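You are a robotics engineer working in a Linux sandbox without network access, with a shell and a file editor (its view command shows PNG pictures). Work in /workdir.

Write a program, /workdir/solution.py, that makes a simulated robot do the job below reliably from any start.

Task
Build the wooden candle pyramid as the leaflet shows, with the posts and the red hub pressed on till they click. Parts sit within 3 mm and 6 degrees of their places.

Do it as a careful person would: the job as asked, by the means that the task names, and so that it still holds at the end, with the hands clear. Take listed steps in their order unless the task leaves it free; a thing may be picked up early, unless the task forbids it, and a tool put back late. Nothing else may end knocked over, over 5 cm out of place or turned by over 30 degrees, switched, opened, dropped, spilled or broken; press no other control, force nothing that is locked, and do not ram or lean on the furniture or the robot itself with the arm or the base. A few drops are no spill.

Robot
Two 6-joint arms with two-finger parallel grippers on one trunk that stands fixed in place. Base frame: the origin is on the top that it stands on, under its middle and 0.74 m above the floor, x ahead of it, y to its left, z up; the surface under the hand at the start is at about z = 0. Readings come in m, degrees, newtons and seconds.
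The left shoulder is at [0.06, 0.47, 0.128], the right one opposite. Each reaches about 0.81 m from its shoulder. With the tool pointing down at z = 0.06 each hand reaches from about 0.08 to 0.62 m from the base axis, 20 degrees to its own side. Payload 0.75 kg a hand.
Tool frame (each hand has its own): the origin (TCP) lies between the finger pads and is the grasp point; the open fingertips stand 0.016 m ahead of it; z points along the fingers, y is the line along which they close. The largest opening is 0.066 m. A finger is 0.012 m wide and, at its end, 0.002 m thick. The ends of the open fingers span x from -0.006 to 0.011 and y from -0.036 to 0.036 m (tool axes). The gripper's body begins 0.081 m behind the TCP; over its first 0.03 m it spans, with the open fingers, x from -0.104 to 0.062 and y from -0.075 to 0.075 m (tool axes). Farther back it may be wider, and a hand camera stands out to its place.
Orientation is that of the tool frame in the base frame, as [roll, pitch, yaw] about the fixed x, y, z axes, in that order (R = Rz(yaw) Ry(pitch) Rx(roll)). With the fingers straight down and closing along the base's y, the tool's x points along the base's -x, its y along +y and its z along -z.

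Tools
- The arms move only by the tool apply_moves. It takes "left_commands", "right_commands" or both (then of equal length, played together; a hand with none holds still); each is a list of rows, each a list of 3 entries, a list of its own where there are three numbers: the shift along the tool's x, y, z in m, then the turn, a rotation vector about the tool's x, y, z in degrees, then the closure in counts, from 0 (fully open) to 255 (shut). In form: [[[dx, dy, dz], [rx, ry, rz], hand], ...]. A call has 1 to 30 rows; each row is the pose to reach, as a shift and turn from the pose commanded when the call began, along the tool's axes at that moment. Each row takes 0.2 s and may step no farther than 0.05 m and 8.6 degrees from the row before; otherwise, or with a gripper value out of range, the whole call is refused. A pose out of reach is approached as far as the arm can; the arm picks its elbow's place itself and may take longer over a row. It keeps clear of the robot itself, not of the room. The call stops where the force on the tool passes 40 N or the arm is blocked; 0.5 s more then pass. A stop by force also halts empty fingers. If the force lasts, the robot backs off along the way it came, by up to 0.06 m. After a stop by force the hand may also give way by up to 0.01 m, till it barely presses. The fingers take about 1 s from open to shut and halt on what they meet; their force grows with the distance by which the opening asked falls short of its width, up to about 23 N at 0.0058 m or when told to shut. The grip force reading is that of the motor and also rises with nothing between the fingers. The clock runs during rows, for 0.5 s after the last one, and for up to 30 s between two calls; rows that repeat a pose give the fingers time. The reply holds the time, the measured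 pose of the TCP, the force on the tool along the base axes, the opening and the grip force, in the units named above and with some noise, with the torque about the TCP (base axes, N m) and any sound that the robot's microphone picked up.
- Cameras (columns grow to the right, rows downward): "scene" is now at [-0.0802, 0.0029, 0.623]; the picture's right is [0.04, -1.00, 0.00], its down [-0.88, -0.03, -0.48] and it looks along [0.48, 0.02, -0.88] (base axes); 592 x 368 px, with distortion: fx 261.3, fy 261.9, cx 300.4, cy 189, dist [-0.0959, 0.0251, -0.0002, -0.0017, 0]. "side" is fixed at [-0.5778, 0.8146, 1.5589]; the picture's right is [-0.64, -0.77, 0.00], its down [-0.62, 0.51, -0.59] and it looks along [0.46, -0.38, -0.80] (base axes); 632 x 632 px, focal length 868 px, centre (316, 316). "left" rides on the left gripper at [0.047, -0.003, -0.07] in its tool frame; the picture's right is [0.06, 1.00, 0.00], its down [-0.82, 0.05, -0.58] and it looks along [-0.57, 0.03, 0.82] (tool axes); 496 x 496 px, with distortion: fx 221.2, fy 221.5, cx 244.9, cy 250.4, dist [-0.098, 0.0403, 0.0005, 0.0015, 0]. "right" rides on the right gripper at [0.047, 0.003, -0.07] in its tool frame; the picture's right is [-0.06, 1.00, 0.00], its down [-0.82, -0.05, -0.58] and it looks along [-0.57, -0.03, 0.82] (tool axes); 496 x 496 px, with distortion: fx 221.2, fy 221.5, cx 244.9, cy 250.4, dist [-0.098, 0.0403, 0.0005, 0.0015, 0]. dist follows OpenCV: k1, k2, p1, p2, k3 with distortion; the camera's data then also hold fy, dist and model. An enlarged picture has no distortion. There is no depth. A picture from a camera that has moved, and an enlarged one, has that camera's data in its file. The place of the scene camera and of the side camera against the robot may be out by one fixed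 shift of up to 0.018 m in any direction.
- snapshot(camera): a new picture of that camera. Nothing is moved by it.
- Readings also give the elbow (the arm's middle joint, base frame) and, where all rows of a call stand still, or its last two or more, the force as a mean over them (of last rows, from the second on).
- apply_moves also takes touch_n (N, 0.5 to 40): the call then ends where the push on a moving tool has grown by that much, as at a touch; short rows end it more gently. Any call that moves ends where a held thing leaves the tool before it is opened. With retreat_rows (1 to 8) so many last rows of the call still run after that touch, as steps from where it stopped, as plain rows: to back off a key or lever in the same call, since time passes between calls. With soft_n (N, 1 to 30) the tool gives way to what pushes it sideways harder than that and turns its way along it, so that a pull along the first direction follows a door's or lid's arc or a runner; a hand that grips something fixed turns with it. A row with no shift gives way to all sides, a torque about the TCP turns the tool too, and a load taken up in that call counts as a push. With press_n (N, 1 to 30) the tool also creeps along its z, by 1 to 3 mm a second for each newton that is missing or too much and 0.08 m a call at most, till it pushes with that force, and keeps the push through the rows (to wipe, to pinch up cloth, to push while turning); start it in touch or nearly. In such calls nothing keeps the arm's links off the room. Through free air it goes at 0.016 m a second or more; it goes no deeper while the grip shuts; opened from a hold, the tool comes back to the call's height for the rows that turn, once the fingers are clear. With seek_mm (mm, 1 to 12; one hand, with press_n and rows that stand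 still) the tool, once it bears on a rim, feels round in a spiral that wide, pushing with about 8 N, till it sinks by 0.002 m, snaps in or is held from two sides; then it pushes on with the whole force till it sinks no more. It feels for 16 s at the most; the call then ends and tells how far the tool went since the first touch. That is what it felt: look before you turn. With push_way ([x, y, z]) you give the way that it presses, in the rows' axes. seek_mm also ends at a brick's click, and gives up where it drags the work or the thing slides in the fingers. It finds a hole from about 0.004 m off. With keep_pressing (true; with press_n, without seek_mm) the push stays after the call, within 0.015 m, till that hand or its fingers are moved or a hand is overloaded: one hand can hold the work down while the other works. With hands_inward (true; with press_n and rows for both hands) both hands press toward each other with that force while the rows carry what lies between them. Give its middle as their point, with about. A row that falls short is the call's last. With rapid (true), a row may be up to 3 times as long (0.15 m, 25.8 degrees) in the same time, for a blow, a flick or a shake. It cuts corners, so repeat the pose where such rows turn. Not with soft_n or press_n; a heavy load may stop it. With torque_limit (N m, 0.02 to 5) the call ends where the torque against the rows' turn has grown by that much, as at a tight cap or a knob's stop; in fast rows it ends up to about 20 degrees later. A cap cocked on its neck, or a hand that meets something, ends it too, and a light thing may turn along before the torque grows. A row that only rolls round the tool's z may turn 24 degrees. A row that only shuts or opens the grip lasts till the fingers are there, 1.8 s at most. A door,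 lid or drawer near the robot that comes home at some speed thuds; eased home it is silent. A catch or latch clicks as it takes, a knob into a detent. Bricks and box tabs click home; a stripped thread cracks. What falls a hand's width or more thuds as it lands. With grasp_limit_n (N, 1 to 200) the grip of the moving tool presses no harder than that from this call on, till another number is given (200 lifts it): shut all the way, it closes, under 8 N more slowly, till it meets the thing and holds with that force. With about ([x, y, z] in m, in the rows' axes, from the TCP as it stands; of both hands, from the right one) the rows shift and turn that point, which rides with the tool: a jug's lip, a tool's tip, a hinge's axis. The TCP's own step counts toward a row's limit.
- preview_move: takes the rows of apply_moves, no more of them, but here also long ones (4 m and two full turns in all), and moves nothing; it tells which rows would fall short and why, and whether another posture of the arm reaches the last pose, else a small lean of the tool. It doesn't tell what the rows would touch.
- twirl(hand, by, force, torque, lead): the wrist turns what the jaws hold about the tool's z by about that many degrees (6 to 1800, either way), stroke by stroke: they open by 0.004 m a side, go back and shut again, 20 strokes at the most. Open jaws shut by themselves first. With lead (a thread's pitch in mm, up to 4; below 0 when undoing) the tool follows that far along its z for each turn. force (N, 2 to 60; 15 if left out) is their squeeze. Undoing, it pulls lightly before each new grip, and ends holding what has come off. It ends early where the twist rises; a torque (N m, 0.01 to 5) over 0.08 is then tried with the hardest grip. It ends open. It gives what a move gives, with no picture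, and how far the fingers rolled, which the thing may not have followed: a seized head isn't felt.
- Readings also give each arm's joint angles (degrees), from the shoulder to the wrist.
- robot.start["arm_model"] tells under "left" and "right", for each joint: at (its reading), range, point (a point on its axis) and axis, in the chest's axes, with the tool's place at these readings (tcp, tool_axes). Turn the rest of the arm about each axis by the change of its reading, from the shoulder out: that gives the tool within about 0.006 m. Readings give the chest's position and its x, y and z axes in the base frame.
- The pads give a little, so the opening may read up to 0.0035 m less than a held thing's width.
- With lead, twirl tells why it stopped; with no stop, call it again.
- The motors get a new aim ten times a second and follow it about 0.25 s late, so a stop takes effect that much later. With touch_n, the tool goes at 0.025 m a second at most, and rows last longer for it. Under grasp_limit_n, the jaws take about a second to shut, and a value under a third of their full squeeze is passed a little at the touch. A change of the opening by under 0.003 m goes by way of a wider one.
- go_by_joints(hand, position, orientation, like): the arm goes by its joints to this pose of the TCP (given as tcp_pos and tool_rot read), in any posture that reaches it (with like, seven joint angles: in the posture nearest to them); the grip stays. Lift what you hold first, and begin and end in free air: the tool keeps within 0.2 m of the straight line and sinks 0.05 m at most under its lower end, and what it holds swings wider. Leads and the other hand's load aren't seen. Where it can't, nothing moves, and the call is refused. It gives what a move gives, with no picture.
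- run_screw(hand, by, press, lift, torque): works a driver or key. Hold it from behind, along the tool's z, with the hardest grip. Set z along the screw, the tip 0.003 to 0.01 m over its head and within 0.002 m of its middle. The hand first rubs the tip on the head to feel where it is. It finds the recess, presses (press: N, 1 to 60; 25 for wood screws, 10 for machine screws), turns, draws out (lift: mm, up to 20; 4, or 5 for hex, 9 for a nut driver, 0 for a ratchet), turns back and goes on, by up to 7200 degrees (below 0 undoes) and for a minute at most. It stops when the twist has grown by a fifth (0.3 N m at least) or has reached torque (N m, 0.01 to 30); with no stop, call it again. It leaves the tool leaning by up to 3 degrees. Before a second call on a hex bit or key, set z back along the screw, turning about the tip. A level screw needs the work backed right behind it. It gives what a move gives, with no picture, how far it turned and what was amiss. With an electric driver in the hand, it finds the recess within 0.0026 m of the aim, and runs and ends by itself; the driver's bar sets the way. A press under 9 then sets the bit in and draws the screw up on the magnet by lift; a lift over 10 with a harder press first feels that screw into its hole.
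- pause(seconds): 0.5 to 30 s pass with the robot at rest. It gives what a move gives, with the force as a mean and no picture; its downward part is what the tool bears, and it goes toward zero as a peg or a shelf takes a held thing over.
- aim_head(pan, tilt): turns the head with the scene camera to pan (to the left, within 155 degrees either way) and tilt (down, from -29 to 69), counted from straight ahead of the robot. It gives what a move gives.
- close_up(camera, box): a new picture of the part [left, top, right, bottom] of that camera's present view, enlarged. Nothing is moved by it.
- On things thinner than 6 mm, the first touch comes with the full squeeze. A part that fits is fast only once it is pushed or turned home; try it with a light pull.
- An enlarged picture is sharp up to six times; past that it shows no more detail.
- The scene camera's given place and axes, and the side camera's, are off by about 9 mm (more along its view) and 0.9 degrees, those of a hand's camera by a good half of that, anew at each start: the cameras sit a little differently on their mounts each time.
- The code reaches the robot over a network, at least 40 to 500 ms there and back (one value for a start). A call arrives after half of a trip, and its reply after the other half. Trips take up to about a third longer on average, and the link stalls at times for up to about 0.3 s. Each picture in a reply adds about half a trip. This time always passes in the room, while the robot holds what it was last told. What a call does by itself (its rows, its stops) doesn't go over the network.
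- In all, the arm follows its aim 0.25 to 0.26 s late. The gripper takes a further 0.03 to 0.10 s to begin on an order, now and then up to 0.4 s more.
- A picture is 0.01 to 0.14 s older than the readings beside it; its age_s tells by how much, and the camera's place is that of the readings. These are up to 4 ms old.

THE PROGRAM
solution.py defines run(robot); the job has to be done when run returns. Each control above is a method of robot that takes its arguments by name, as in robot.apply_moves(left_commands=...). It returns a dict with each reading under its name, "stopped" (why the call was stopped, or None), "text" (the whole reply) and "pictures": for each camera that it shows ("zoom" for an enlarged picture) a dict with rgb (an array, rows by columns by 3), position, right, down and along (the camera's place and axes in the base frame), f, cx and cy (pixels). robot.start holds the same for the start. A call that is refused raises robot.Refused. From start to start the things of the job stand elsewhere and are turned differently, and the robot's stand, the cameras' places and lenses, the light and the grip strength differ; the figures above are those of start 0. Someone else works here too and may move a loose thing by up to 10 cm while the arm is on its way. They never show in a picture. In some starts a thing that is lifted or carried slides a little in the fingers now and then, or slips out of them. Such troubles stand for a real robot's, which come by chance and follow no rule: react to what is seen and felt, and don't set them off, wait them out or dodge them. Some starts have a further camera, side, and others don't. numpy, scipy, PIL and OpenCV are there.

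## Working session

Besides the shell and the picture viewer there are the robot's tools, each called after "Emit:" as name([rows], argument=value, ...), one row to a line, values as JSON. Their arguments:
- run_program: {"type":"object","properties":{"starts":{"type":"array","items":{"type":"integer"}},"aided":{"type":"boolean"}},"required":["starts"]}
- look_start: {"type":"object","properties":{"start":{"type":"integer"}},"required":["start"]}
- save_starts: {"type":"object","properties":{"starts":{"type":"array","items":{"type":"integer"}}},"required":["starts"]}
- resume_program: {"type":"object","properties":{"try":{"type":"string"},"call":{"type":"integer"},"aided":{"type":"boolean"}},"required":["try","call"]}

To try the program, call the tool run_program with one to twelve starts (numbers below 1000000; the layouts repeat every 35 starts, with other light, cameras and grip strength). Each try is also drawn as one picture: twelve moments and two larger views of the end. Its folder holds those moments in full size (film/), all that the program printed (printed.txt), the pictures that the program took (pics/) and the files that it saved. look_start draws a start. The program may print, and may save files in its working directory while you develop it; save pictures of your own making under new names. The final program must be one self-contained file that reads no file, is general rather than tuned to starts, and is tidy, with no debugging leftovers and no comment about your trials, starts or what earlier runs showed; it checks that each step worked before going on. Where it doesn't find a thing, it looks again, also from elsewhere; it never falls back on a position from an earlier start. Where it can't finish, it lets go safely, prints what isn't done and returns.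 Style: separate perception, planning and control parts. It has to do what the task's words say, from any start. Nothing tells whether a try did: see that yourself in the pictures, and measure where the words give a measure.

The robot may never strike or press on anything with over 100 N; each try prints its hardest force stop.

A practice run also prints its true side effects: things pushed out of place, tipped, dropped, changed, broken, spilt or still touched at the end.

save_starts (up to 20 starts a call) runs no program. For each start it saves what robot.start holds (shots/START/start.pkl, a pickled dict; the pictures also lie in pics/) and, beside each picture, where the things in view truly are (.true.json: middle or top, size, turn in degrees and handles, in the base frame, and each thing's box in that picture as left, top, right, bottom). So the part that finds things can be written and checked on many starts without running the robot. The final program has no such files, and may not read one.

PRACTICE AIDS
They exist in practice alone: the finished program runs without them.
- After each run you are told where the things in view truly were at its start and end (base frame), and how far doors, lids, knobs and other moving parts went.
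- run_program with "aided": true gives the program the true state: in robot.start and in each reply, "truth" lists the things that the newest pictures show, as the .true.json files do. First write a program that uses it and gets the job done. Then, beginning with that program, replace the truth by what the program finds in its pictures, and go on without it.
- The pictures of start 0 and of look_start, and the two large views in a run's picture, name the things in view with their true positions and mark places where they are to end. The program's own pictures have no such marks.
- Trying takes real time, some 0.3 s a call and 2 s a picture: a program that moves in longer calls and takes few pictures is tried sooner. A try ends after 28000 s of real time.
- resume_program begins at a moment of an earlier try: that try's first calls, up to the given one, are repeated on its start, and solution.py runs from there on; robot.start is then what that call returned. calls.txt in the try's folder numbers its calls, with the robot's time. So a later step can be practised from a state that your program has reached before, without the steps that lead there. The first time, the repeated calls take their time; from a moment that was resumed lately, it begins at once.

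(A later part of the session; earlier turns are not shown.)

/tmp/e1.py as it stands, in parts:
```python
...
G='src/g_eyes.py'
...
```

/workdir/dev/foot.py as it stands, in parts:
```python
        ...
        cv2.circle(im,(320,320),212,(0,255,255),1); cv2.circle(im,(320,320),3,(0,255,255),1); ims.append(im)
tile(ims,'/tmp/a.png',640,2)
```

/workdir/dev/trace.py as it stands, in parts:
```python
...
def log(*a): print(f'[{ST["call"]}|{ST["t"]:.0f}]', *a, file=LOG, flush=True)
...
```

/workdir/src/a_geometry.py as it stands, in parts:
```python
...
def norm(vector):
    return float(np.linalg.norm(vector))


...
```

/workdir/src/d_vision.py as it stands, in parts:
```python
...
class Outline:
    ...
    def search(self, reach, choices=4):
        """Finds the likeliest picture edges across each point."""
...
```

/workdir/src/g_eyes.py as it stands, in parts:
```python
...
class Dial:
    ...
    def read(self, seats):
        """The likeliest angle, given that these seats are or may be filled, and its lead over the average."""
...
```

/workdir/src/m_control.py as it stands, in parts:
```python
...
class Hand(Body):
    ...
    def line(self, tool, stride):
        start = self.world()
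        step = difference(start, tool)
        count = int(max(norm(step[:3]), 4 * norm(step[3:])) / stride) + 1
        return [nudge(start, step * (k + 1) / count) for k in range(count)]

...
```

```bash
cd /workdir; cat > dev/aimfit.py <<'E'
"""predictive likelihood of grid aim filters on logged entries"""
import sys,glob,re,numpy as np,collections,itertools
from scipy.optimize import minimize
RIM=dict(turntable=12,snowman=7.8,post=11.5,candle=11,crossbar=50,hub=12,vane=12,cross2=16)
vec=lambda s:np.array(s.split(),float); S=[]
for run in sys.argv[1:]:
  for d in sorted(glob.glob(f'/workdir/runs/{run}_start*')):
    lined=None; seq=[]
    for l in open(d+'/log.txt'):
        if '----- FIT' in l: kind=l.split()[3]; hand=l.split()[4]; k=0; lined=None
        m=re.search(r'lined up in \d+ \[(.*?)\]( aside \[(.*?)\])?',l)
        if m and m[3]: lined=vec(m[1]); aside=vec(m[3])
        m=re.search(r'stroke (\S+) \[(.*?)\] F \[(.*?)\].*q \[(.*?)\]',l)
        if m and lined is not None:
            a=vec(m[2]); ok=a[2]<RIM[kind]-3.3
            if np.abs(lined[:2]).max()<3 and np.abs(lined[3:]).max()<4: seq.append((kind,hand,k,lined[:2]+aside,a[:2],ok))
            k+=1; lined=None
            if ok and kind=='crossbar': kind='cross2'; k=0
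    S.append((d,seq))
print(len(S),'starts',sum(len(s) for _,s in S),'tries')
g=np.arange(-3.6,3.61,.3); G=np.array(list(itertools.product(g,g)))
def ll(p,key,use=0,verbose=False):
    R,top,fl,w,nu,ca,cb,renew,ani=p; tot=0;n=0
    prior=(1+(((G-(ca,cb))/(w*ani,w))**2).sum(1)/nu)**(-(nu+2)/2); prior/=prior.sum()
    for d,seq in S:
        odds={}
        for kind,hand,k,x,after,ok in seq:
            ky=key(kind,hand); o=odds.get(ky,prior)
            if k==0: o=(1-renew)*o+renew*prior
            c=fl+(top-fl)*np.exp(-(np.linalg.norm(G-(x if not use else after),axis=1)/R)**4)
            lk=c if ok else 1-c; pr=o@lk; tot+=np.log(pr); n+=1; odds[ky]=o*lk/pr
    return tot/n
ok=np.array([t[-1] for _,s in S for t in s]); p=ok.mean(); print('flat',p,p*np.log(p)+(1-p)*np.log(1-p))
B=[(.5,3),(.6,.999),(.001,.4),(.1,2),(1,20),(-1,1),(-1,1),(0,1),(.5,2)]
for nm,key in (('hand,kind',lambda k,h:(k,h)),('hand',lambda k,h:h)):
  for use in (0,1):
    r=minimize(lambda p:-ll(p,key,use),(1.3,.9,.05,.8,3,-.3,0,.4,1),bounds=B,method='L-BFGS-B',options=dict(maxiter=40))
    print(nm,use,-r.fun,r.x.round(2))
E
export OMP_NUM_THREADS=1; time python dev/aimfit.py 027 028 029 030
```

```text
48 starts 638 tries
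flat 0.6269592476489029 -0.6605542093996428
hand,kind 0 -0.4897568121086038 [ 2.64  0.99  0.02  0.91  4.69 -0.68  0.39  0.1   0.89]
hand,kind 1 -0.3613925158309409 [ 2.67  1.    0.02  0.35  1.56 -0.66  0.08  0.05  1.2 ]
hand 0 -0.4850501921402647 [ 2.77  1.    0.    1.    6.59 -0.75  0.31  0.32  1.02]
hand 1 -0.35160429652229525 [ 2.53  0.99  0.    0.53  3.3  -0.67 -0.01  0.07  1.06]
real	0m53.774s
user	0m53.364s
sys	0m0.073s
```

```bash
cd /workdir; cat > dev/aim2.py <<'E'
import sys
src=open('/workdir/dev/aimfit.py').read().split("g=np.arange")[0]; exec(src)
import cv2
im=np.full((1000,2000,3),255,np.uint8)
kinds=['snowman','post','candle','vane','other']
for n,kind in enumerate(kinds):
  T=[t for _,s in S for t in s if t[0]==kind or kind=='other' and t[0] not in kinds]
  for row in (0,1):
    c=np.array([200+400*n,250+500*row]); sc=45
    for g in range(-4,5):
        col=(0,0,0) if g==0 else (220,220,220)
        cv2.line(im,(c[0]+sc*g,c[1]-220),(c[0]+sc*g,c[1]+220),col); cv2.line(im,(c[0]-190,c[1]+sc*g),(c[0]+190,c[1]+sc*g),col)
    cv2.putText(im,kind+(' lined',' after')[row],(c[0]-190,c[1]-225),0,.8,(0,0,0),2)
    for k_,hand,k,x,a,ok in T:
        p=(x,a)[row]; s=1 if hand=='left' else -1
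        cv2.circle(im,(int(c[0]+sc*p[1]*s),int(c[1]-sc*p[0])),4,(0,160,0) if ok else (0,0,255),-1 if k==0 else 1)
  d=np.array([t[4]-t[3] for t in T if not t[5]]); print(kind,len(T),'fail drift',d.mean(0).round(2),d.std(0).round(2), 'ok drift',np.array([t[4]-t[3] for t in T if t[5]]).mean(0).round(2))
cv2.imwrite('/tmp/a.png',im)
E
python dev/aim2.py 027 028 029 030
```

```text
48 starts 638 tries
snowman 140 fail drift [1.17 0.03] [0.83 0.68] ok drift [0.04 0.03]
post 64 fail drift [3.03 0.14] [1.19 0.34] ok drift [0.33 0.01]
candle 121 fail drift [1.31 0.33] [0.94 0.68] ok drift [0.55 0.11]
vane 208 fail drift [ 0.61 -0.06] [0.92 0.38] ok drift [-0.05  0.07]
other 105 fail drift [1.71 0.07] [0.94 0.78] ok drift [0.19 0.03]
```

View /tmp/a.png

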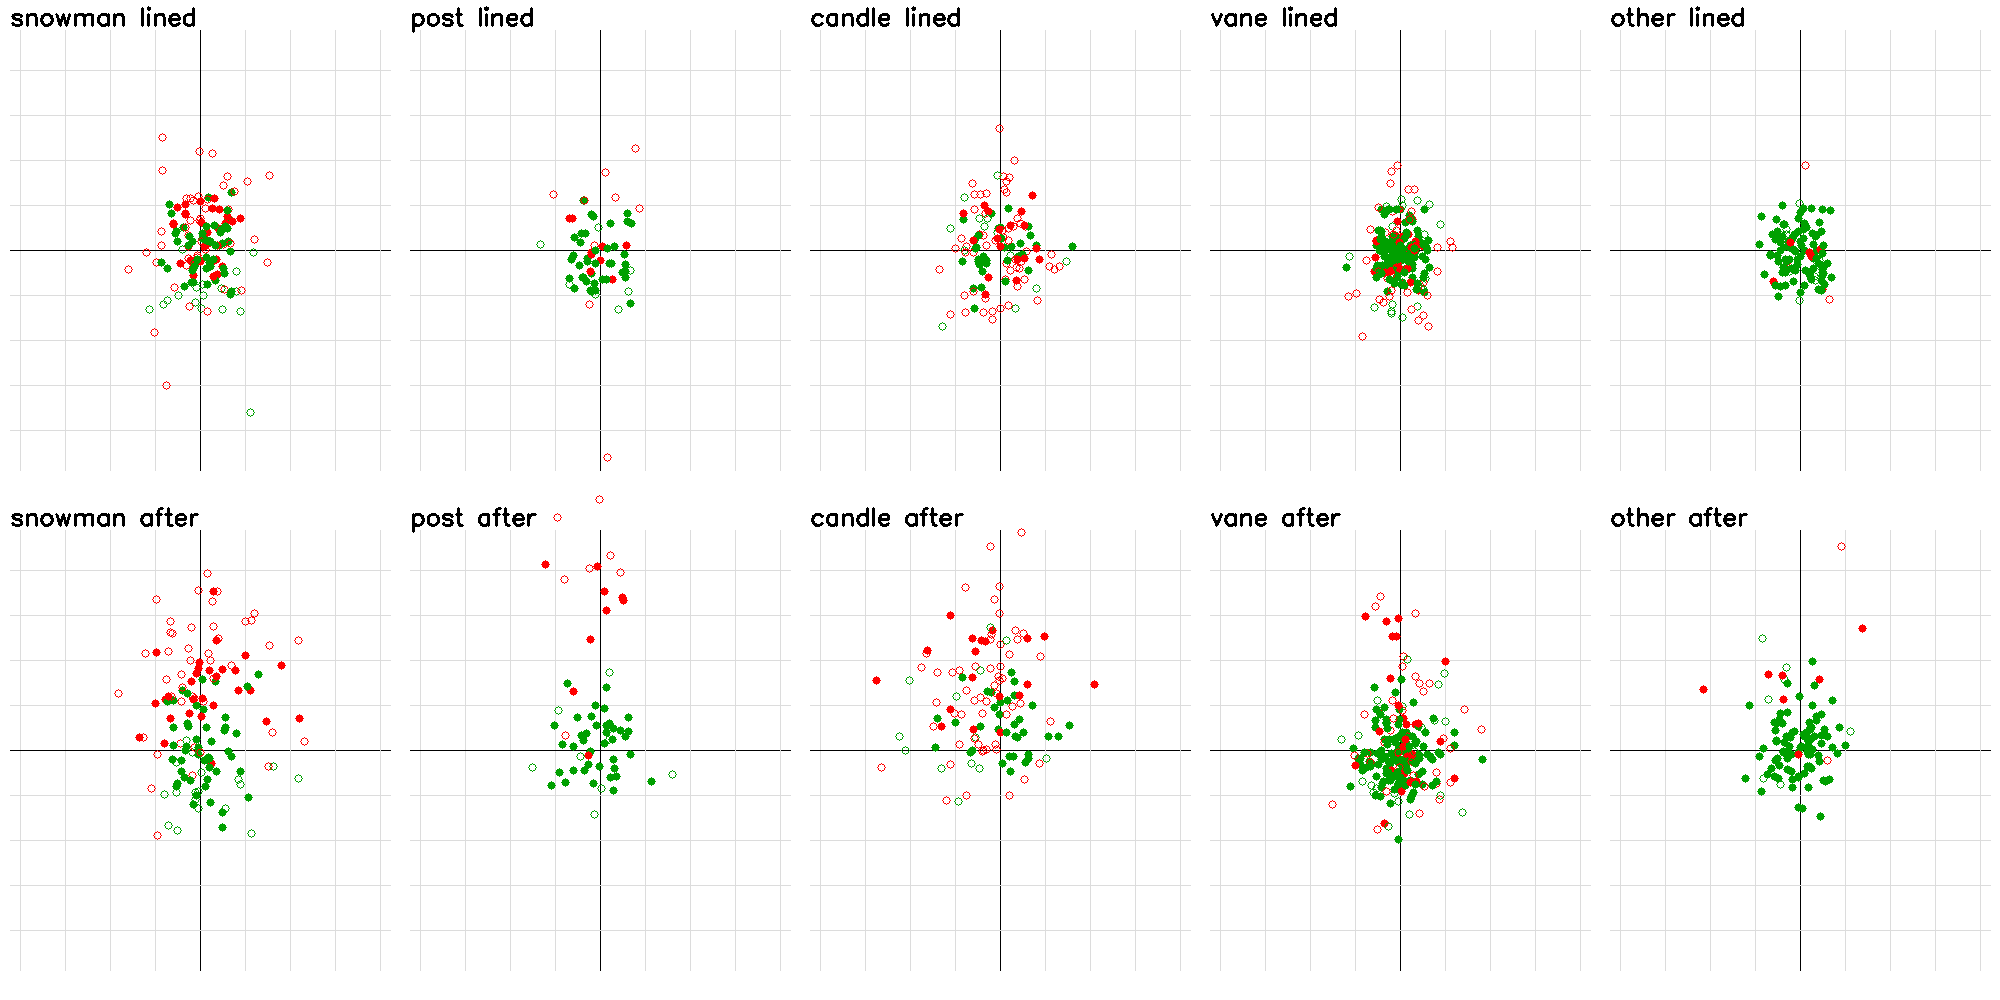

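```bash
cd /workdir; cat > dev/aim3.py <<'E'
import sys
src=open('/workdir/dev/aimfit.py').read().split("g=np.arange")[0]; exec(src)
g=np.arange(-3.6,3.61,.3); G=np.array(list(itertools.product(g,g)))
KI=dict(snowman=0,post=1,candle=2,vane=3)
def ll(p,R,key):
    top,fl,w,nu,renew,ani,*cs=p; tot=0;n=0
    prior=(1+((G/(w*ani,w))**2).sum(1)/nu)**(-(nu+2)/2); prior/=prior.sum()
    for d,seq in S:
        odds={}
        for kind,hand,k,x,after,ok in seq:
            if kind not in KI: continue
            ky=key(kind,hand); o=odds.get(ky,prior)
            if k==0: o=(1-renew)*o+renew*prior
            c=fl+(top-fl)*np.exp(-(np.linalg.norm(G-x+(cs[KI[kind]],0),axis=1)/R)**3)
            lk=c if ok else 1-c; pr=o@lk; tot+=np.log(pr); n+=1; odds[ky]=o*lk/pr
    return tot/n
B=[(.6,.999),(.001,.4),(.1,2),(.5,20),(0,1),(.5,2)]+[(-2,1)]*4
for nm,key in (('hand,kind',lambda k,h:(k,h)),('hand',lambda k,h:h)):
  for R in (1.5,2,2.5):
    r=minimize(lambda p:-ll(p,R,key),(.9,.05,.8,3,.4,1,-.5,-.5,-.3,-.3),bounds=B,method='L-BFGS-B',options=dict(maxiter=25))
    print(nm,R,-r.fun,r.x.round(2))
E
export OMP_NUM_THREADS=1; time python dev/aim3.py 029 030
```

```text
24 starts 638 tries
hand,kind 1.5 -0.5146322795094956 [ 0.99  0.1   0.35  1.8   0.01  0.96 -0.91 -0.5  -0.48 -0.09]
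hand,kind 2 -0.5044082992387334 [ 1.    0.05  0.63  3.01  0.07  0.83 -1.21 -0.64 -0.66 -0.13]
hand,kind 2.5 -0.5028236073791661 [ 0.99  0.01  0.86  3.02  0.08  0.7  -1.48 -0.82 -0.8  -0.14]
hand 1.5 -0.5128929186222021 [ 1.    0.06  0.4   2.99  0.23  1.12 -0.85 -0.29 -0.45 -0.15]
hand 2 -0.4991892666541969 [ 1.    0.01  0.6   3.33  0.23  0.96 -1.13 -0.45 -0.66 -0.18]
hand 2.5 -0.4968926792726621 [ 1.    0.    0.88  4.89  0.19  0.85 -1.43 -0.59 -0.96 -0.24]
real	0m53.328s
user	0m53.257s
sys	0m0.060s
```

```bash
cd /workdir; cat > /tmp/sim.py <<'E'
import numpy as np,itertools
from scipy.spatial.distance import cdist
g=np.arange(-3.6,3.61,.3); G=np.array(list(itertools.product(g,g))); D=cdist(G,G)
def model(R,top,w,nu,e=3):
    pr=(1+((G/w)**2).sum(1)/nu)**(-(nu+2)/2); return pr/pr.sum(), 0.02+(top-.02)*np.exp(-(D/R)**e)
A=np.array(((-0.2, 0), (-0.9, 0), (0.5, 0), (-0.3, 0.8), (-0.3, -0.8), (1.3, 0), (-1.5, 0.6), (-1.2, -0.8)))+(.4,0)
truths=[(1.5,.95,.4,3),(2,.98,.6,3.3),(1.3,.9,.7,3),(1.5,.8,.5,3)]
def score(seq):
    out=[]
    for t in truths:
        pr,C=model(*t); o=pr.copy(); tries=0
        for a in seq:
            tries+=o.sum(); o=o*(1-(0.02+(t[1]-.02)*np.exp(-(np.linalg.norm(G-a,axis=1)/t[0])**3)))
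        out.append((round(tries,2),round(o.sum(),3)))
    return [tuple(map(float,x)) for x in out]
print('old',score(A))
for m in [(1.7,.95,.6,3),(1.7,.9,.5,3),(1.5,.9,.5,3),(1.5,.85,.5,3),(1.5,.85,.7,3),(1.7,.85,.6,3)]:
    o,C=model(*m); seq=[]
    for k in range(8):
        i=(C@o).argmax(); seq.append(G[i]); o=o*(1-C[i]); o/=o.sum()
    print(m,np.round(seq,1).tolist()); print('    ',score(seq))
E
python /tmp/sim.py
```

```text
old [(1.46, 0.016), (1.45, 0.017), (2.6, 0.093), (1.95, 0.037)]
(1.7, 0.95, 0.6, 3) [[-0.0, -0.0], [-0.0, -0.0], [-0.0, -0.0], [1.5, 0.6], [-1.5, -0.6], [-0.9, 1.8], [0.9, -1.8], [1.2, 2.1]]
     [(1.45, 0.013), (1.44, 0.011), (2.61, 0.085), (1.94, 0.038)]
(1.7, 0.9, 0.5, 3) [[-0.0, -0.0], [-0.0, -0.0], [-0.0, -0.0], [0.6, 0.9], [-0.9, -1.2], [1.5, -1.2], [-1.5, 1.2], [1.8, 1.5]]
     [(1.45, 0.014), (1.44, 0.012), (2.61, 0.086), (1.93, 0.037)]
(1.5, 0.9, 0.5, 3) [[-0.0, -0.0], [-0.0, -0.0], [-0.0, -0.0], [-0.0, 1.2], [-0.0, -1.2], [1.8, -0.0], [-1.8, -0.0], [0.6, 2.1]]
     [(1.45, 0.014), (1.45, 0.014), (2.61, 0.086), (1.93, 0.036)]
(1.5, 0.85, 0.5, 3) [[-0.0, -0.0], [-0.0, -0.0], [-0.0, -0.0], [0.3, 0.6], [-0.6, -1.2], [-1.5, 0.9], [1.5, -0.6], [0.9, 1.8]]
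     [(1.45, 0.014), (1.45, 0.014), (2.63, 0.087), (1.93, 0.036)]
(1.5, 0.85, 0.7, 3) [[-0.0, -0.0], [-0.0, -0.0], [-0.0, -0.0], [1.2, 0.6], [-1.2, -0.6], [-0.9, 1.5], [0.9, -1.5], [1.2, 1.8]]
     [(1.44, 0.014), (1.44, 0.013), (2.6, 0.083), (1.93, 0.036)]
(1.7, 0.85, 0.6, 3) [[-0.0, -0.0], [-0.0, -0.0], [-0.0, -0.0], [0.9, 0.3], [-1.5, -0.3], [0.6, -1.8], [-0.3, 1.8], [2.1, 0.3]]
     [(1.45, 0.014), (1.45, 0.013), (2.62, 0.086), (1.93, 0.036)]
```

```bash
cd /workdir; cp -r src bak/src_ctx8; sed -n 1,122p src/a_geometry.py | grep -n "def \|^import\|^from" ; cat src/h_survey.py
```

```text
2:import collections
3:import contextlib
4:import functools
5:import itertools
6:import operator
8:import cv2
9:import numpy as np
10:from scipy import ndimage
11:from scipy.sparse.csgraph import dijkstra
12:from scipy.spatial import ConvexHull
13:from scipy.spatial.distance import cdist
14:from scipy.spatial.transform import Rotation
24:def rot(vector):
29:def rotvec(matrix):
33:def pose(turn=None, place=(0, 0, 0)):
41:def shift(x=0.0, y=0.0, z=0.0):
45:def spin(angle):
49:def moved(frame, by):
53:def inverse(frame):
57:def carry(frame, points):
61:def nudge(frame, step):
66:def difference(frame, other):
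72:def norm(vector):
76:def unit(vector):
80:def wrap(angle, period=360.0):
84:def bearing(vector):
88:def heading(angle):
92:def angle_between(first, second):
96:def turn_between(first, second):
101:def tilt_of(frame):
105:def yaw_of(frame):
109:def grid(*axes):
113:def skew(vector):
117:def adjoint(frame):


# ======================================================================================
# Perception: finding things whose places are not known
# ======================================================================================

def stencil(kind, frame):
    """Points on the thing as the camera would see it, their materials, a ring round it, and its heart."""
    middle, radius = kind.solid.bounds()
    middle, span = carry(frame, middle), np.linspace(-1.15, 1.15, 39) * radius
    rays = unit(middle + grid(span, span, [0]) @ turn_between(Z, middle).T)
    far, material = (layer.reshape(39, 39) for layer in cast_all([(kind.solid, frame)], rays)[:2])
    gap, nearest = ndimage.distance_transform_edt(~np.isfinite(far), return_indices=True)
    points = rays.reshape(39, 39, 3) * far[tuple(nearest)][..., None]
    low = carry(inverse(frame), points)[..., 2] < 100
    depth = ndimage.distance_transform_edt(low & (material == kind.colour))
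    heart = points.reshape(-1, 3)[(depth - np.linalg.norm(points - middle, axis=2) / radius).argmax()]
    inside, ring = low & (gap == 0), low & (gap > 1) & (gap < 2.3)
    thin = inside.sum() // 70 + 1
    return points[inside][::thin], material[inside][::thin], points[ring][::ring.sum() // 50 + 1], heart


class Search:
    """Matches the things' colours with those parts of a view that nothing known explains."""

    LEAST = 0.5

    def __init__(self, view, eye, others):
        self.view, self.eye = view, eye
        self.stride = max(1, round(3 * view.focal / eye[2, 3] * -eye[2, 2]))
        self.looks = view.looks[:, ::self.stride, ::self.stride]
        self.rays = view.rays(grid(*(np.arange(count) * self.stride for count in self.looks.shape[1:]))[:, ::-1])
        self.taken = np.zeros(self.looks.shape, bool)
        self.taken[:] = (self.rays @ eye[2, :3] > -0.2).reshape(self.looks.shape[1:])
        for solid, frame in others:
            self.explain(solid, frame)

    def explain(self, solid, frame):
        material = cast_all([(solid, frame)], self.rays)[1].reshape(self.looks.shape[1:])
        for stuff in set(np.unique(material)) - {TABLE}:
            layers = slice(None) if stuff in (GRIPPER, BROWN, PAPER) else stuff
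            self.taken[layers] |= cv2.dilate(np.uint8(material == stuff), np.ones((5, 5))) > 0

    def sample(self, layers, material, points):
        pixels = self.view.project(points)
        column, row = np.moveaxis(np.rint(pixels / self.stride).astype(int), -1, 0)
        return layers[material, row.clip(0, layers.shape[1] - 1), column.clip(0, layers.shape[2] - 1)]

    def slide(self, rays, point):
        """The level shifts, in the camera's frame, that bring the point onto each ray."""
        up = self.eye[2, :3]
        return rays * ((point @ up) / (rays @ up))[:, None] - point

    def placings(self, kind, rest):
        """Frames in this rest and every heading near each patch of the thing's colour, with the rays to that patch."""
        step, below = int(kind.solid.bounds()[1] / 100) + 1, inverse(self.eye)[:3, 3]
        seeds = np.zeros(self.looks.shape[1:], bool)
        seeds[::step, ::step] = True
        seeds = self.rays[(seeds & (self.looks[kind.colour] > 0.6) & ~self.taken[kind.colour]).ravel()]
        spots = carry(self.eye, below + self.slide(seeds, below))[:, :2]
        cells = np.unique(spots // max(0.35 * self.eye[2, 3], 60), axis=0, return_inverse=True)[1].ravel()
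        for cell, yaw in itertools.product(np.unique(cells), kind.yaws(rest)):
            frame = spin(yaw) @ rest
            middle = carry(frame, kind.solid.bounds()[0])[:2]
            yield shift(*(spots[cells == cell].mean(0) - middle)) @ frame, seeds[cells == cell]

    def matches(self, kind, placings):
        """The frames at which the colours agree, each with its points in the camera's frame; the best first."""
        fresh = self.looks * ~self.taken
        shown = np.maximum(np.maximum(fresh, fresh[kind.colour]), np.float32(0.45) * self.taken.any(0))
        radius, inward, found = kind.solid.bounds()[1], inverse(self.eye), []
        for frame, seeds in placings:
            inside, material, ring, heart = stencil(kind, inward @ frame)
            shifts = np.zeros((1, 3)) if seeds is None else self.slide(seeds, heart)
            scores = self.sample(shown, material, inside + shifts[:, None]).mean(1)
            shifts, scores = shifts[scores > self.LEAST], scores[scores > self.LEAST]
            scores = scores - self.sample(fresh, kind.colour, ring + shifts[:, None]).mean(1)
            while len(scores) and scores.max() > self.LEAST:
                best = shifts[scores.argmax()]
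                found.append((scores.max(), moved(frame, self.eye[:3, :3] @ best), inside + best))
                scores = np.where(np.linalg.norm(shifts - best, axis=1) > 0.7 * radius, scores, 0)
        return [match[1:] for match in sorted(found, key=FIRST, reverse=True)]

    def candidates(self, kind, rests, seats):
        """For each likely place, the rival frames of the thing there. Its rests take turns in proposing places."""
        middle, radius = kind.solid.bounds()
        marks = middle + radius * np.array([0 * Z, Z, X * (kind.period >= 180)])
        lists = [self.matches(kind, self.placings(kind, rest)) for rest in rests]
        lists[0][:0] = self.matches(kind, [(seat, None) for seat in seats])
        tried = []

        def is_new(frame):
            return all(np.abs(carry(frame - other, marks)).max() > 15 for other in tried)

        for frame, inside in filter(None, itertools.chain(*itertools.zip_longest(*lists))):
            free = self.sample(self.looks[kind.colour, None] * ~self.taken[kind.colour], 0, inside).mean() > 0.25
            if free and is_new(frame):
                tried.append(frame)
                rivals = [next((other for other, _ in matches if norm(carry(other - frame, middle)) < 0.6 * radius), frame)
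                          for matches in lists]
                rivals = list(filter(is_new, rivals))
                tried += rivals
                yield [frame] + rivals


class Survey:
    """Finds the table and everything on it."""

    ON_TABLE = (300, 300, 0.1, 0.05, 0.05, 8)
    ASKEW = (300, 300, 2, 5, 5, 10)

    def __init__(self, rig, scene, eyes):
        self.rig, self.belief, self.scene, self.eyes = rig, rig.belief, scene, eyes

    def overview(self, camera):
        return self.eyes.take(camera, [0, 0, *map(int, camera.size)])

    def map_table(self, view):
        """Takes the table's edges from its green top, and tells walls from a neighbouring table."""
        eye = self.rig.head.world()
        green = ndimage.binary_opening(cv2.GaussianBlur(view.looks[TABLE], (0, 0), 1) > 0.6, iterations=2)
        labels = ndimage.label(green)[0]
        rays = view.rays(np.argwhere(labels == np.bincount(labels[green]).argmax())[:, ::-1]) @ eye[:3, :3].T
        points = eye[:3, 3] - rays * eye[2, 3] / rays[:, 2:]
        low, high = points.min(0), points.max(0)
        walled = []
        for turn in (0, 90, 180, 270):
            beyond = (low + high) / 2 + heading(turn) * ((high - low) / 2 + 50)
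            beyond = carry(inverse(eye), beyond + np.outer(range(-100, 300, 10), abs(heading(turn + 90))))
            walled.append(turn != 180 and view.like(WOOD, view.project(beyond)).mean() < 0.4)
        self.scene.table, self.scene.room = (low, high), [(make_room(low, high, walled), np.eye(4))]

    def tiles(self, camera):
        """Enlarged pictures that together cover the camera's view."""
        for corner in grid((0.3, 0, 0.6), (0.15, 0.4)):
            yield self.eyes.take(camera, [int(side) for side in np.r_[corner, corner + 0.4] * np.tile(camera.size, 2)])

    def search(self, camera, view):
        """Looks for all lost things in this view; when few are left, also for fallen ones."""
        fallen = len(self.scene.lost()) < 6
        search = Search(view, camera.world(), self.eyes.others(camera))
        for kind in dict.fromkeys(thing.kind for thing in self.scene.lost()):
            wanted = [thing for thing in self.scene.lost() if thing.kind is kind]
            rests = kind.rests if fallen else kind.rests[:1]
            seats = [rack.world() @ seat for rack in self.scene.all(RACK) for seat in RACK_SEATS if kind is VANE]
            search.eye, misses = camera.world(), 0
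            for rivals in search.candidates(kind, rests, seats):
                if not self.scene.is_on_table(carry(rivals[0], kind.solid.bounds()[0])):
                    continue
                if self.confirm(camera, wanted[0], [frame for rival in rivals for frame in self.borne(camera, kind, rival)]):
                    for member in self.scene.family(wanted.pop(0)):
                        search.explain(member.kind.solid, inverse(camera.world()) @ member.world())
                else:
                    misses += 1
                if not wanted or misses > 1 + len(rests) + len(wanted):
                    break

    def search_seats(self, camera):
        """Looks whether lost parts are in fact in their seats."""
        for thing in self.scene.lost():
            seats = [seat for seat in self.scene.free(thing.kind) if seat.parent in self.scene.pyramid()]
            if seats:
                view = self.eyes.frame(camera, [seats[0].parent, self.suppose(camera, thing, seats[0].world())])
                if thing.kind in RIDERS:
                    self.scene.right_rotor()
                    self.eyes.measure_turning(camera, view, seats[0].parent)
                for seat in seats:
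                    likely = self.presence(camera, view, self.suppose(camera, thing, seat.world()), 0) > 0.4
                    if likely and self.confirm(camera, thing, [seat.world()]):
                        break

    def borne(self, camera, kind, frame):
        """Where on the line of sight to this frame the thing may lie: on the table, or on something flat."""
        if kind in (LEAFLET, BASE, RACK) or kind.lowest(frame) > 2:
            return [frame]
        floors = [(thing.kind.solid, inverse(thing.world())) for thing in self.scene.things
                  if thing.kind in (BASE, RACK) or thing is self.scene.seats[0].part]
        sight, frames = camera.world()[:3, 3] - carry(frame, kind.solid.bounds()[0]), []
        for height in (0, PLATE_TOP, RACK_TOP, WASHER_TOP + DISC_TOP):
            raised = moved(frame, sight * height / sight[2])
            foot = carry(raised, kind.solid.bounds()[0]) * (1, 1, 0) + Z * height
            sunk = np.any([solid.distance(carry(inward @ raised, kind.cloud)) < -3 for solid, inward in floors], axis=0)
            held = height == 0 or any(abs(solid.distance(carry(inward, [foot]))[0]) < 2 for solid, inward in floors)
            frames += [raised] * int(held and sunk.mean() < 0.2)
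        return frames or [frame]

    def suppose(self, camera, thing, frame):
        """Believes the thing to be on the line of sight to this frame, and at its height."""
        if thing.kind is BASE:
            frame = pose(rot(Z * yaw_of(thing.frame)), frame[:3, 3])
        standing = tilt_of(frame) < 1 and frame[2, 3] < 1 and thing.kind is not LEAFLET
        thing.put(None, frame, self.ON_TABLE if standing else self.ASKEW)
        seen = self.belief.between(camera, thing)[0]
        ray = unit(inverse(seen)[:3, 3] - thing.kind.solid.bounds()[0])
        self.belief.learn(camera, thing, seen, np.pad((np.eye(3) - np.outer(ray, ray)) / 4 ** 2, (0, 3)))
        return thing

    def confirm(self, camera, thing, rivals):
        """Takes a closer look at a place, and keeps the best of the rival frames if its edges are there."""
        thing.slack = None
        view = self.eyes.frame(camera, [self.suppose(camera, thing, rivals[0])])
        self.scene.found.add(thing)
        if len(rivals) > 1:
            merits = [self.eyes.fit(camera, view, self.suppose(camera, thing, frame)).merit() for frame in rivals]
            self.suppose(camera, thing, rivals[np.argmax(merits)])
        turning = thing.kind in (BASE, TURNTABLE, HUB) and tilt_of(thing.frame) < 5
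        fit = (self.eyes.measure_turning if turning else self.eyes.measure)(camera, view, thing)
        if fit and fit.count > 40:
            self.scene.settle(thing, (1, 1, 1, 1, 1, 2))
        else:
            self.scene.forget(thing)
        return thing in self.scene.found

    def sweep(self, camera, view):
        """Searches the camera's whole view, then piece by piece; tells whether all is found."""
        for piece in itertools.chain([view], self.tiles(camera)):
            self.search(camera, piece)
            if not self.scene.lost():
                return True
        return False

    def presence(self, camera, view, thing, if_hidden=1):
        """How much the thing's place looks like it (0 to 1), where it would stand out."""
        points, materials = stencil(thing.kind, inverse(camera.world()) @ thing.world())[:2]
        far, behind = cast_all(self.eyes.others(camera, thing), unit(points))[:2]
        pixels = view.project(points)
        shown = view.holds(pixels) & (far > np.linalg.norm(points, axis=1) - 1)
        telling = shown & (behind != materials)
        like = np.maximum(view.like(materials, pixels), view.like(thing.kind.colour, pixels) * (behind != thing.kind.colour))
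        return like[telling].mean() if shown.mean() > 0.4 and telling.mean() > 0.15 else if_hidden

    def doubts(self):
        """The things that seem to have left their places. Under the crossbar, the snowmen no longer show well."""
        head = self.rig.head
        view, unseen = self.overview(head), (LEAFLET, SNOWMAN) if self.scene.one(CROSSBAR).parent else (LEAFLET,)
        return [thing for thing in self.scene.things if thing.kind not in unseen and self.presence(head, view, thing) < 0.25]

    def recheck(self, things):
        """Measures the base and these things with the head, and forgets those that are not there."""
        for thing in dict.fromkeys(self.scene.all(BASE) + things):
            if self.scene.known(thing) and not self.eyes.look(self.rig.head, thing):
                self.scene.forget(thing)
```

```bash
cd /workdir; cat src/g_eyes.py; cat dev/refind.py; cat dev/w5.py
```

```text
# ======================================================================================
# Perception: taking pictures and measuring known things in them
# ======================================================================================

def camera_frame(picture):
    left, _, right = np.linalg.svd(np.c_[picture['right'], picture['down'], picture['along']])
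    return pose(left @ right, 1000 * np.array(picture['position']))


class Camera(Body):
    def __init__(self, belief, name, picture):
        super().__init__(belief)
        self.name, self.palette = name, Palette(picture['rgb'], 3.5 if name in SIDES else 4.2)
        self.size = np.array(picture['rgb'].shape[1::-1])
        self.lens = np.array([[picture['f'], 0, picture['cx']], [0, picture.get('fy', picture['f']), picture['cy']], [0, 0, 1]])
        self.distortion = np.array(picture.get('dist', np.zeros(5)), float)

    def box_round(self, points, margin, zoom=6):
        """The part of the picture, in its proportions, that shows these points of the world."""
        seen = carry(inverse(self.world()), points)
        seen = np.c_[np.clip(seen[:, :2] / seen[:, 2:].clip(10), -1.3, 1.3), np.ones(len(seen))]
        pixels = cv2.projectPoints(seen, np.zeros(3), np.zeros(3), self.lens, self.distortion)[0][:, 0]
        low, high = np.clip(pixels.min(0) - margin, 0, self.size), np.clip(pixels.max(0) + margin, 0, self.size)
        size = self.size * np.clip(((high - low) / self.size).max(), min(1 / zoom, 1), 1)
        corner = np.clip((low + high - size) / 2, 0, self.size - size)
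        return [int(value) for value in (*corner, *(corner + size))]


class Eyes:
    """Measures things with the cameras and corrects the belief."""

    FINEST, CLEAR = 0.2, 0.72

    def __init__(self, rig, scene):
        self.rig, self.belief, self.scene = rig, rig.belief, scene

    def take(self, camera, box):
        picture = self.rig.call('close_up', camera=camera.name, box=box)['pictures']['zoom']
        if camera.name in self.rig.hands:
            self.rig.hands[camera.name].follow(camera_frame(picture) @ inverse(camera.link))
        else:
            camera.link = camera_frame(picture)
        return View(picture, camera.palette)

    def frame(self, camera, bodies, slack=0):
        """A close-up of these things, with room for the doubt about them."""
        points = np.vstack([carry(body.world(), body.kind.cloud) for body in bodies])
        zoom = 6
        for body in bodies:
            frame, spread, _ = self.belief.between(camera, body)
            scale = norm(carry(frame, body.kind.solid.bounds()[0])) / camera.lens[0, 0]
            slack = max(slack, 2.5 * np.sqrt(np.diag(spread)[:3].max()) / scale)
            zoom = min(zoom, scale / self.FINEST)
        return self.take(camera, camera.box_round(points, 8 + slack, zoom))

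    def others(self, camera, *without):
        """All else that may show or hide something, in the camera's frame."""
        hand, eye = self.rig.hands.get(camera.name), inverse(camera.world())
        shapes = self.scene.shapes(hand, *without) + (hand.shapes()[:1] if hand else [])
        return [(solid, eye @ frame) for solid, frame in shapes]

    def fit(self, camera, view, body, change=np.eye(4)):
        """The best fit near where the thing is believed to be after this change."""
        prior, spread, _ = self.belief.between(camera, body)
        steps = adjoint(inverse(change))
        prior, spread = prior @ change, steps @ spread @ steps.T + Belief.MODEL_ERROR
        sight = (view, body.kind.solid, self.others(camera, body))
        best = Fit([sight], prior, spread)
        start = best_shift(sight, prior, spread)
        if norm(start[:3, 3] - best.frame[:3, 3]) > 1.5:
            best = max(best, Fit([sight], prior, spread, start), key=Fit.merit)
        best.change = change
        return best

    def measure(self, camera, view, body, changes=(np.eye(4),)):
        """Fits the thing near where it is believed to be, or may have slid. Gives the fit; None if it is not there."""
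        fit = max((self.fit(camera, view, body, change) for change in changes), key=Fit.merit)
        if fit.support < self.CLEAR and body.slack is not None:
            firm = self.belief.spread.copy()
            body.loosen(*body.slack)
            loose = max((self.fit(camera, view, body, change) for change in changes), key=Fit.merit)
            if loose.trusted() and loose.support > fit.support + 0.1:
                fit = loose
            else:
                self.belief.spread = firm
        if not fit.trusted():
            return None
        body.change(fit.change)
        self.belief.learn(camera, body, fit.frame, fit.information, fit.pull)
        return fit

    def look(self, camera, body):
        """Takes a picture of a thing and measures it; if it rides round on another, that one first."""
        if not self.scene.rides(body):
            return self.measure(camera, self.frame(camera, [body]), body)
        self.scene.right_rotor()
        view = self.frame(camera, [body, body.parent])
        self.measure_turning(camera, view, body.parent)
        return self.measure(camera, view, body)

    def glance(self, camera, bodies):
        """Takes in what one picture shows clearly of these things."""
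        view = self.frame(camera, bodies)
        for body in bodies:
            fit = self.fit(camera, view, body)
            if fit.trusted() and fit.support > self.CLEAR:
                self.belief.learn(camera, body, fit.frame, fit.information, fit.pull)

    def measure_turning(self, camera, view, body):
        """Measures a thing that may have turned about its axis by any angle."""
        prior, frame = self.belief.between(camera, body)[0], self.fit(camera, view, body).frame
        missed = [thing.kind for thing in self.scene.lost() if body.parent]
        seats = [seat for seat in self.scene.seats
                 if seat.parent is body and seat.kind in RIDERS and (seat.part or seat.kind in missed)]
        dial = Dial(view, body.kind, frame @ spin(-difference(prior, frame)[5]), self.others(camera, *self.scene.family(body)))
        angle, lead = dial.read(seats)
        body.change(spin(angle))
        body.loosen((0.1, 0.1, 0.1, 0.2, 0.2, 3 if lead > 20 else 10))
        return self.measure(camera, view, body)

    def find_mount(self, hand):
        """Finds where the camera sits on the hand from the fingers, seen at two openings."""
        sights = []
        for gap in (26, 56):
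            hand.set_gap(gap)
            view = self.take(hand.camera, [int(side) for side in hand.camera.size.take([0, 1, 0, 1]) * (0.22, 0.2, 0.78, 0.76)])
            sights.append((view, make_fingers(hand.gap, False), ()))
        prior = start = inverse(hand.camera.link)
        for reach, step, width in ((18, 2, 6), (2, 0.5, 3)):
            offsets = grid(*[np.arange(-reach, reach + step, step)] * 3)
            scores = sum(Outline(view, solid, start).scan(offsets, width) for view, solid, _ in sights)
            start = moved(start, offsets[scores.argmax()])
        fit = Fit(sights, prior, np.diag(np.square([7, 7, 7, 0.6, 0.6, 0.6])), start)
        if fit.support > 0.45:
            hand.camera.put(hand, prior @ inverse(fit.frame), (0.15, 0.15, 0.2, 0.1, 0.1, 0.1))
        return fit.support > 0.45


class Dial:
    """Finds how far a thing has turned about its axis, by drawing it at every angle and comparing the colours.

    Evidence is the area, in square mm, by which a drawing agrees better with the picture."""

    ANGLES = np.arange(0, 360, 3)

    def __init__(self, view, kind, frame, others):
        self.view, self.kind, self.frame, self.others = view, kind, frame, others

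    def evidence(self, kind, local, angles, backdrop):
        """For each angle: what is gained by drawing a thing at this place, turned so, over the backdrop."""
        view, points = self.view, carry(local, kind.cloud)
        middle = Z * (points[:, 2].min() + points[:, 2].max()) / 2
        radius, middle = np.linalg.norm(points - middle, axis=1).max(), carry(self.frame, middle)
        stride = max(1.0, view.focal / norm(middle) * min(radius / 50, 2))
        pixels = grid(*(np.arange(2, size - 2, stride) for size in view.size))
        pixels = pixels[np.linalg.norm(np.cross(view.rays(pixels), middle), axis=1) < radius]
        rays = view.rays(pixels)
        depth, stuff = cast_all(backdrop, rays)[:2]
        before, gains = view.like(stuff, pixels), []
        for angle in angles:
            far, material = cast_all([(kind.solid, self.frame @ spin(angle) @ local)], rays)[:2]
            gains.append((view.like(material, pixels) - before)[far < depth].sum())
        return np.array(gains) * (stride * norm(middle) / view.focal) ** 2

    def read(self, seats):
        """The likeliest angle, given that these seats are or may be filled, and its lead over the average."""
        scores = self.evidence(self.kind, np.eye(4), self.ANGLES[self.ANGLES < self.kind.period], self.others)
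        scores = np.resize(scores, len(self.ANGLES))
        if seats:
            local = spin(-yaw_of(seats[0].frame)) @ seats[0].frame
            rider = self.evidence(seats[0].kind, local, self.ANGLES, self.others + [(self.kind.solid, self.frame)])
            for seat in seats:
                scores += np.roll(rider.clip(-100 if seat.part else 0), -round(yaw_of(seat.frame) / 3))
        best = (scores - 0.3 * np.abs(wrap(self.ANGLES))).argmax()
        return wrap(self.ANGLES[best]), scores[best] - scores.mean()


def best_shift(sight, frame, spread):
    """The frame, shifted within its doubt to where the colours along the outline agree best."""
    view, solid, others = sight
    outline = Outline(view, solid, frame, others)
    sizes, axes = np.linalg.eigh(frame[:3, :3] @ spread[:3, :3] @ frame[:3, :3].T)
    middle, radius = solid.bounds()
    middle = carry(frame, middle)
    across = np.maximum(np.linalg.norm(np.cross(axes.T, unit(middle)), axis=1), radius / norm(middle))
    stride = max(1.5 * outline.scale, (np.sqrt(sizes.clip(0)) * across).max() / 6)
    counts = (3 * np.sqrt(sizes.clip(0)) * across / stride).astype(int)
    offsets = grid(*(np.arange(-count, count + 1) for count in counts)) * (stride / across) @ axes.T
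    return moved(frame, offsets[outline.scan(offsets, max(2, stride / outline.scale)).argmax()])
"""python dev/refind.py run start call_overview tile_calls.. : search a head mosaic from a run for everything"""
exec(open('/workdir/dev/lib.py').read()); exec(open('/workdir/dev/fake.py').read())
from PIL import Image
def pic(path):
    p=json.load(open(path[:-4]+'.json')); p['rgb']=np.array(Image.open(path).convert('RGB')); return p
def mosaic(run,i,cs):
    d=f'/workdir/runs/{run}_start{i}'; calls=[int(l.split()[0]) for l in open(d+'/calls.txt') if 'close_up' in l]; Zm=dict(zip(calls,sorted(glob.glob(d+'/pics/*zoom.png'))))
    r=FakeRobot(i%35); ps=[pic(Zm[c]) for c in cs]; p0=pic(d+'/pics/000_scene.png'); r.big[:]=0
    for t in ps:
        g=r.F/t['f']; cv2.warpAffine(t['rgb'],np.array([[g,0,r.c[0]-g*t['cx']],[0,g,r.c[1]-g*t['cy']]]),(3400,2200),r.big,cv2.INTER_CUBIC,cv2.BORDER_TRANSPARENT)
    r.d['full']=ps[0]; r.d['scene']={**p0,**{k:ps[0][k] for k in ('position','right','down','along')}}; r.start['pictures']['scene']=r.d['scene']
    return r
SHOW=[]; _c=Survey.confirm
def confirm(self,camera,thing,rivals):
    ok=_c(self,camera,thing,rivals)
    if VERB:
        print('  ',thing.kind.name,ok,[(f[:3,3].round().tolist(),round(tilt_of(f))) for f in rivals],'->',thing.world()[:3,3],round(tilt_of(thing.world())))
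        SHOW.append(draw(self.eyes.frame(camera,[thing]),[(thing.kind.solid,inverse(camera.world())@thing.world())],text=str(ok)))
    return ok
Survey.confirm=confirm; VERB=False
if __name__=='__main__':
    r=mosaic(sys.argv[1],int(sys.argv[2]),list(map(int,sys.argv[3:]))); rig=Rig(r); scene=Scene(rig); eyes=Eyes(rig,scene); S=Survey(rig,scene,eyes)
    for h in rig.hands.values(): h.arm.joints=h.parking
    v=S.overview(rig.head); S.map_table(v); S.sweep(rig.head,v); print('lost',[t.kind.name for t in scene.lost()],'seated',[s.kind.name for s in scene.seats if s.part])
    for t in scene.all(SNOWMAN): print(t.world()[:3,3],tilt_of(t.world()),S.presence(rig.head,v,t))
    VERB=True; _p=Survey.presence
    def pr(self,c,v,t,*a):
        r=_p(self,c,v,t,*a); print('   presence',t.kind.name,t.world()[:3,3].round(),round(float(r),2)); return r
    Survey.presence=pr; S.search_seats(rig.head); print('seated',[s.kind.name for s in scene.seats if s.part]); scene.lost() and S.sweep(rig.head,v); print('lost',[t.kind.name for t in scene.lost()])
    SHOW.insert(0,eyes.frame(rig.head,[scene.one(BASE)]).rgb); tile(SHOW[:12],'/tmp/m%s.png'%sys.argv[2],400,4)
exec(open('/workdir/dev/lib.py').read()); exec(open('/workdir/dev/fake.py').read())
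_fit=Eyes.fit; SHOW=[]
def fit_logged(self,camera,view,body,change=np.eye(4)):
    prior=self.belief.between(camera,body)[0]; t=time.time(); f=_fit(self,camera,view,body,change)
    if VERB or not f.trusted() or f.support<.65 and body.kind is not LEAFLET:
        print(f'  fit {body.kind.name} sup {f.support:.2f} n {f.count:.0f} sur {f.surprise:.1f}',body.world()[:3,3],difference(prior,f.frame),f'{time.time()-t:.1f}s')
        SHOW.append(draw(view,[(body.kind.solid,f.frame)],others=self.others(camera,body),text=f'{i} {body.kind.name} {f.support:.2f}'))
    return f
Eyes.fit=fit_logged
VERB=sys.argv[1]=='v'
for i in map(int,sys.argv[2:]):
    t=time.time(); r=FakeRobot(i); rig=Rig(r); scene=Scene(rig); eyes=Eyes(rig,scene); S=Survey(rig,scene,eyes)
    v=S.overview(rig.head); S.map_table(v); S.sweep(rig.head,v)
    T={x['name']:x['yaw'] for x in truth_of(i)}; old=dict(pickle.load(open(f'data/found{i}.pkl','rb')))
    t1=time.time(); g=[x.kind.name for x in scene.loose() if S.presence(rig.head,v,x)<.45]
    print(i,'lost',[x.kind.name for x in scene.lost()],r.n,f'{t1-t:.0f}s','yaw err %.1f %.1f %.1f'%(wrap(yaw_of(scene.one(BASE).world())-T['pyramid base'],180),wrap(yaw_of(scene.one(TURNTABLE).world())-T.get('turntable',0),120),wrap(yaw_of(scene.one(HUB).world())-yaw_of(old['hub']),60)),'gone',g,f'{time.time()-t1:.1f}s',flush=True)
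pickle.dump(SHOW,open(f'pics/show{sys.argv[2]}.pkl','wb'))
```

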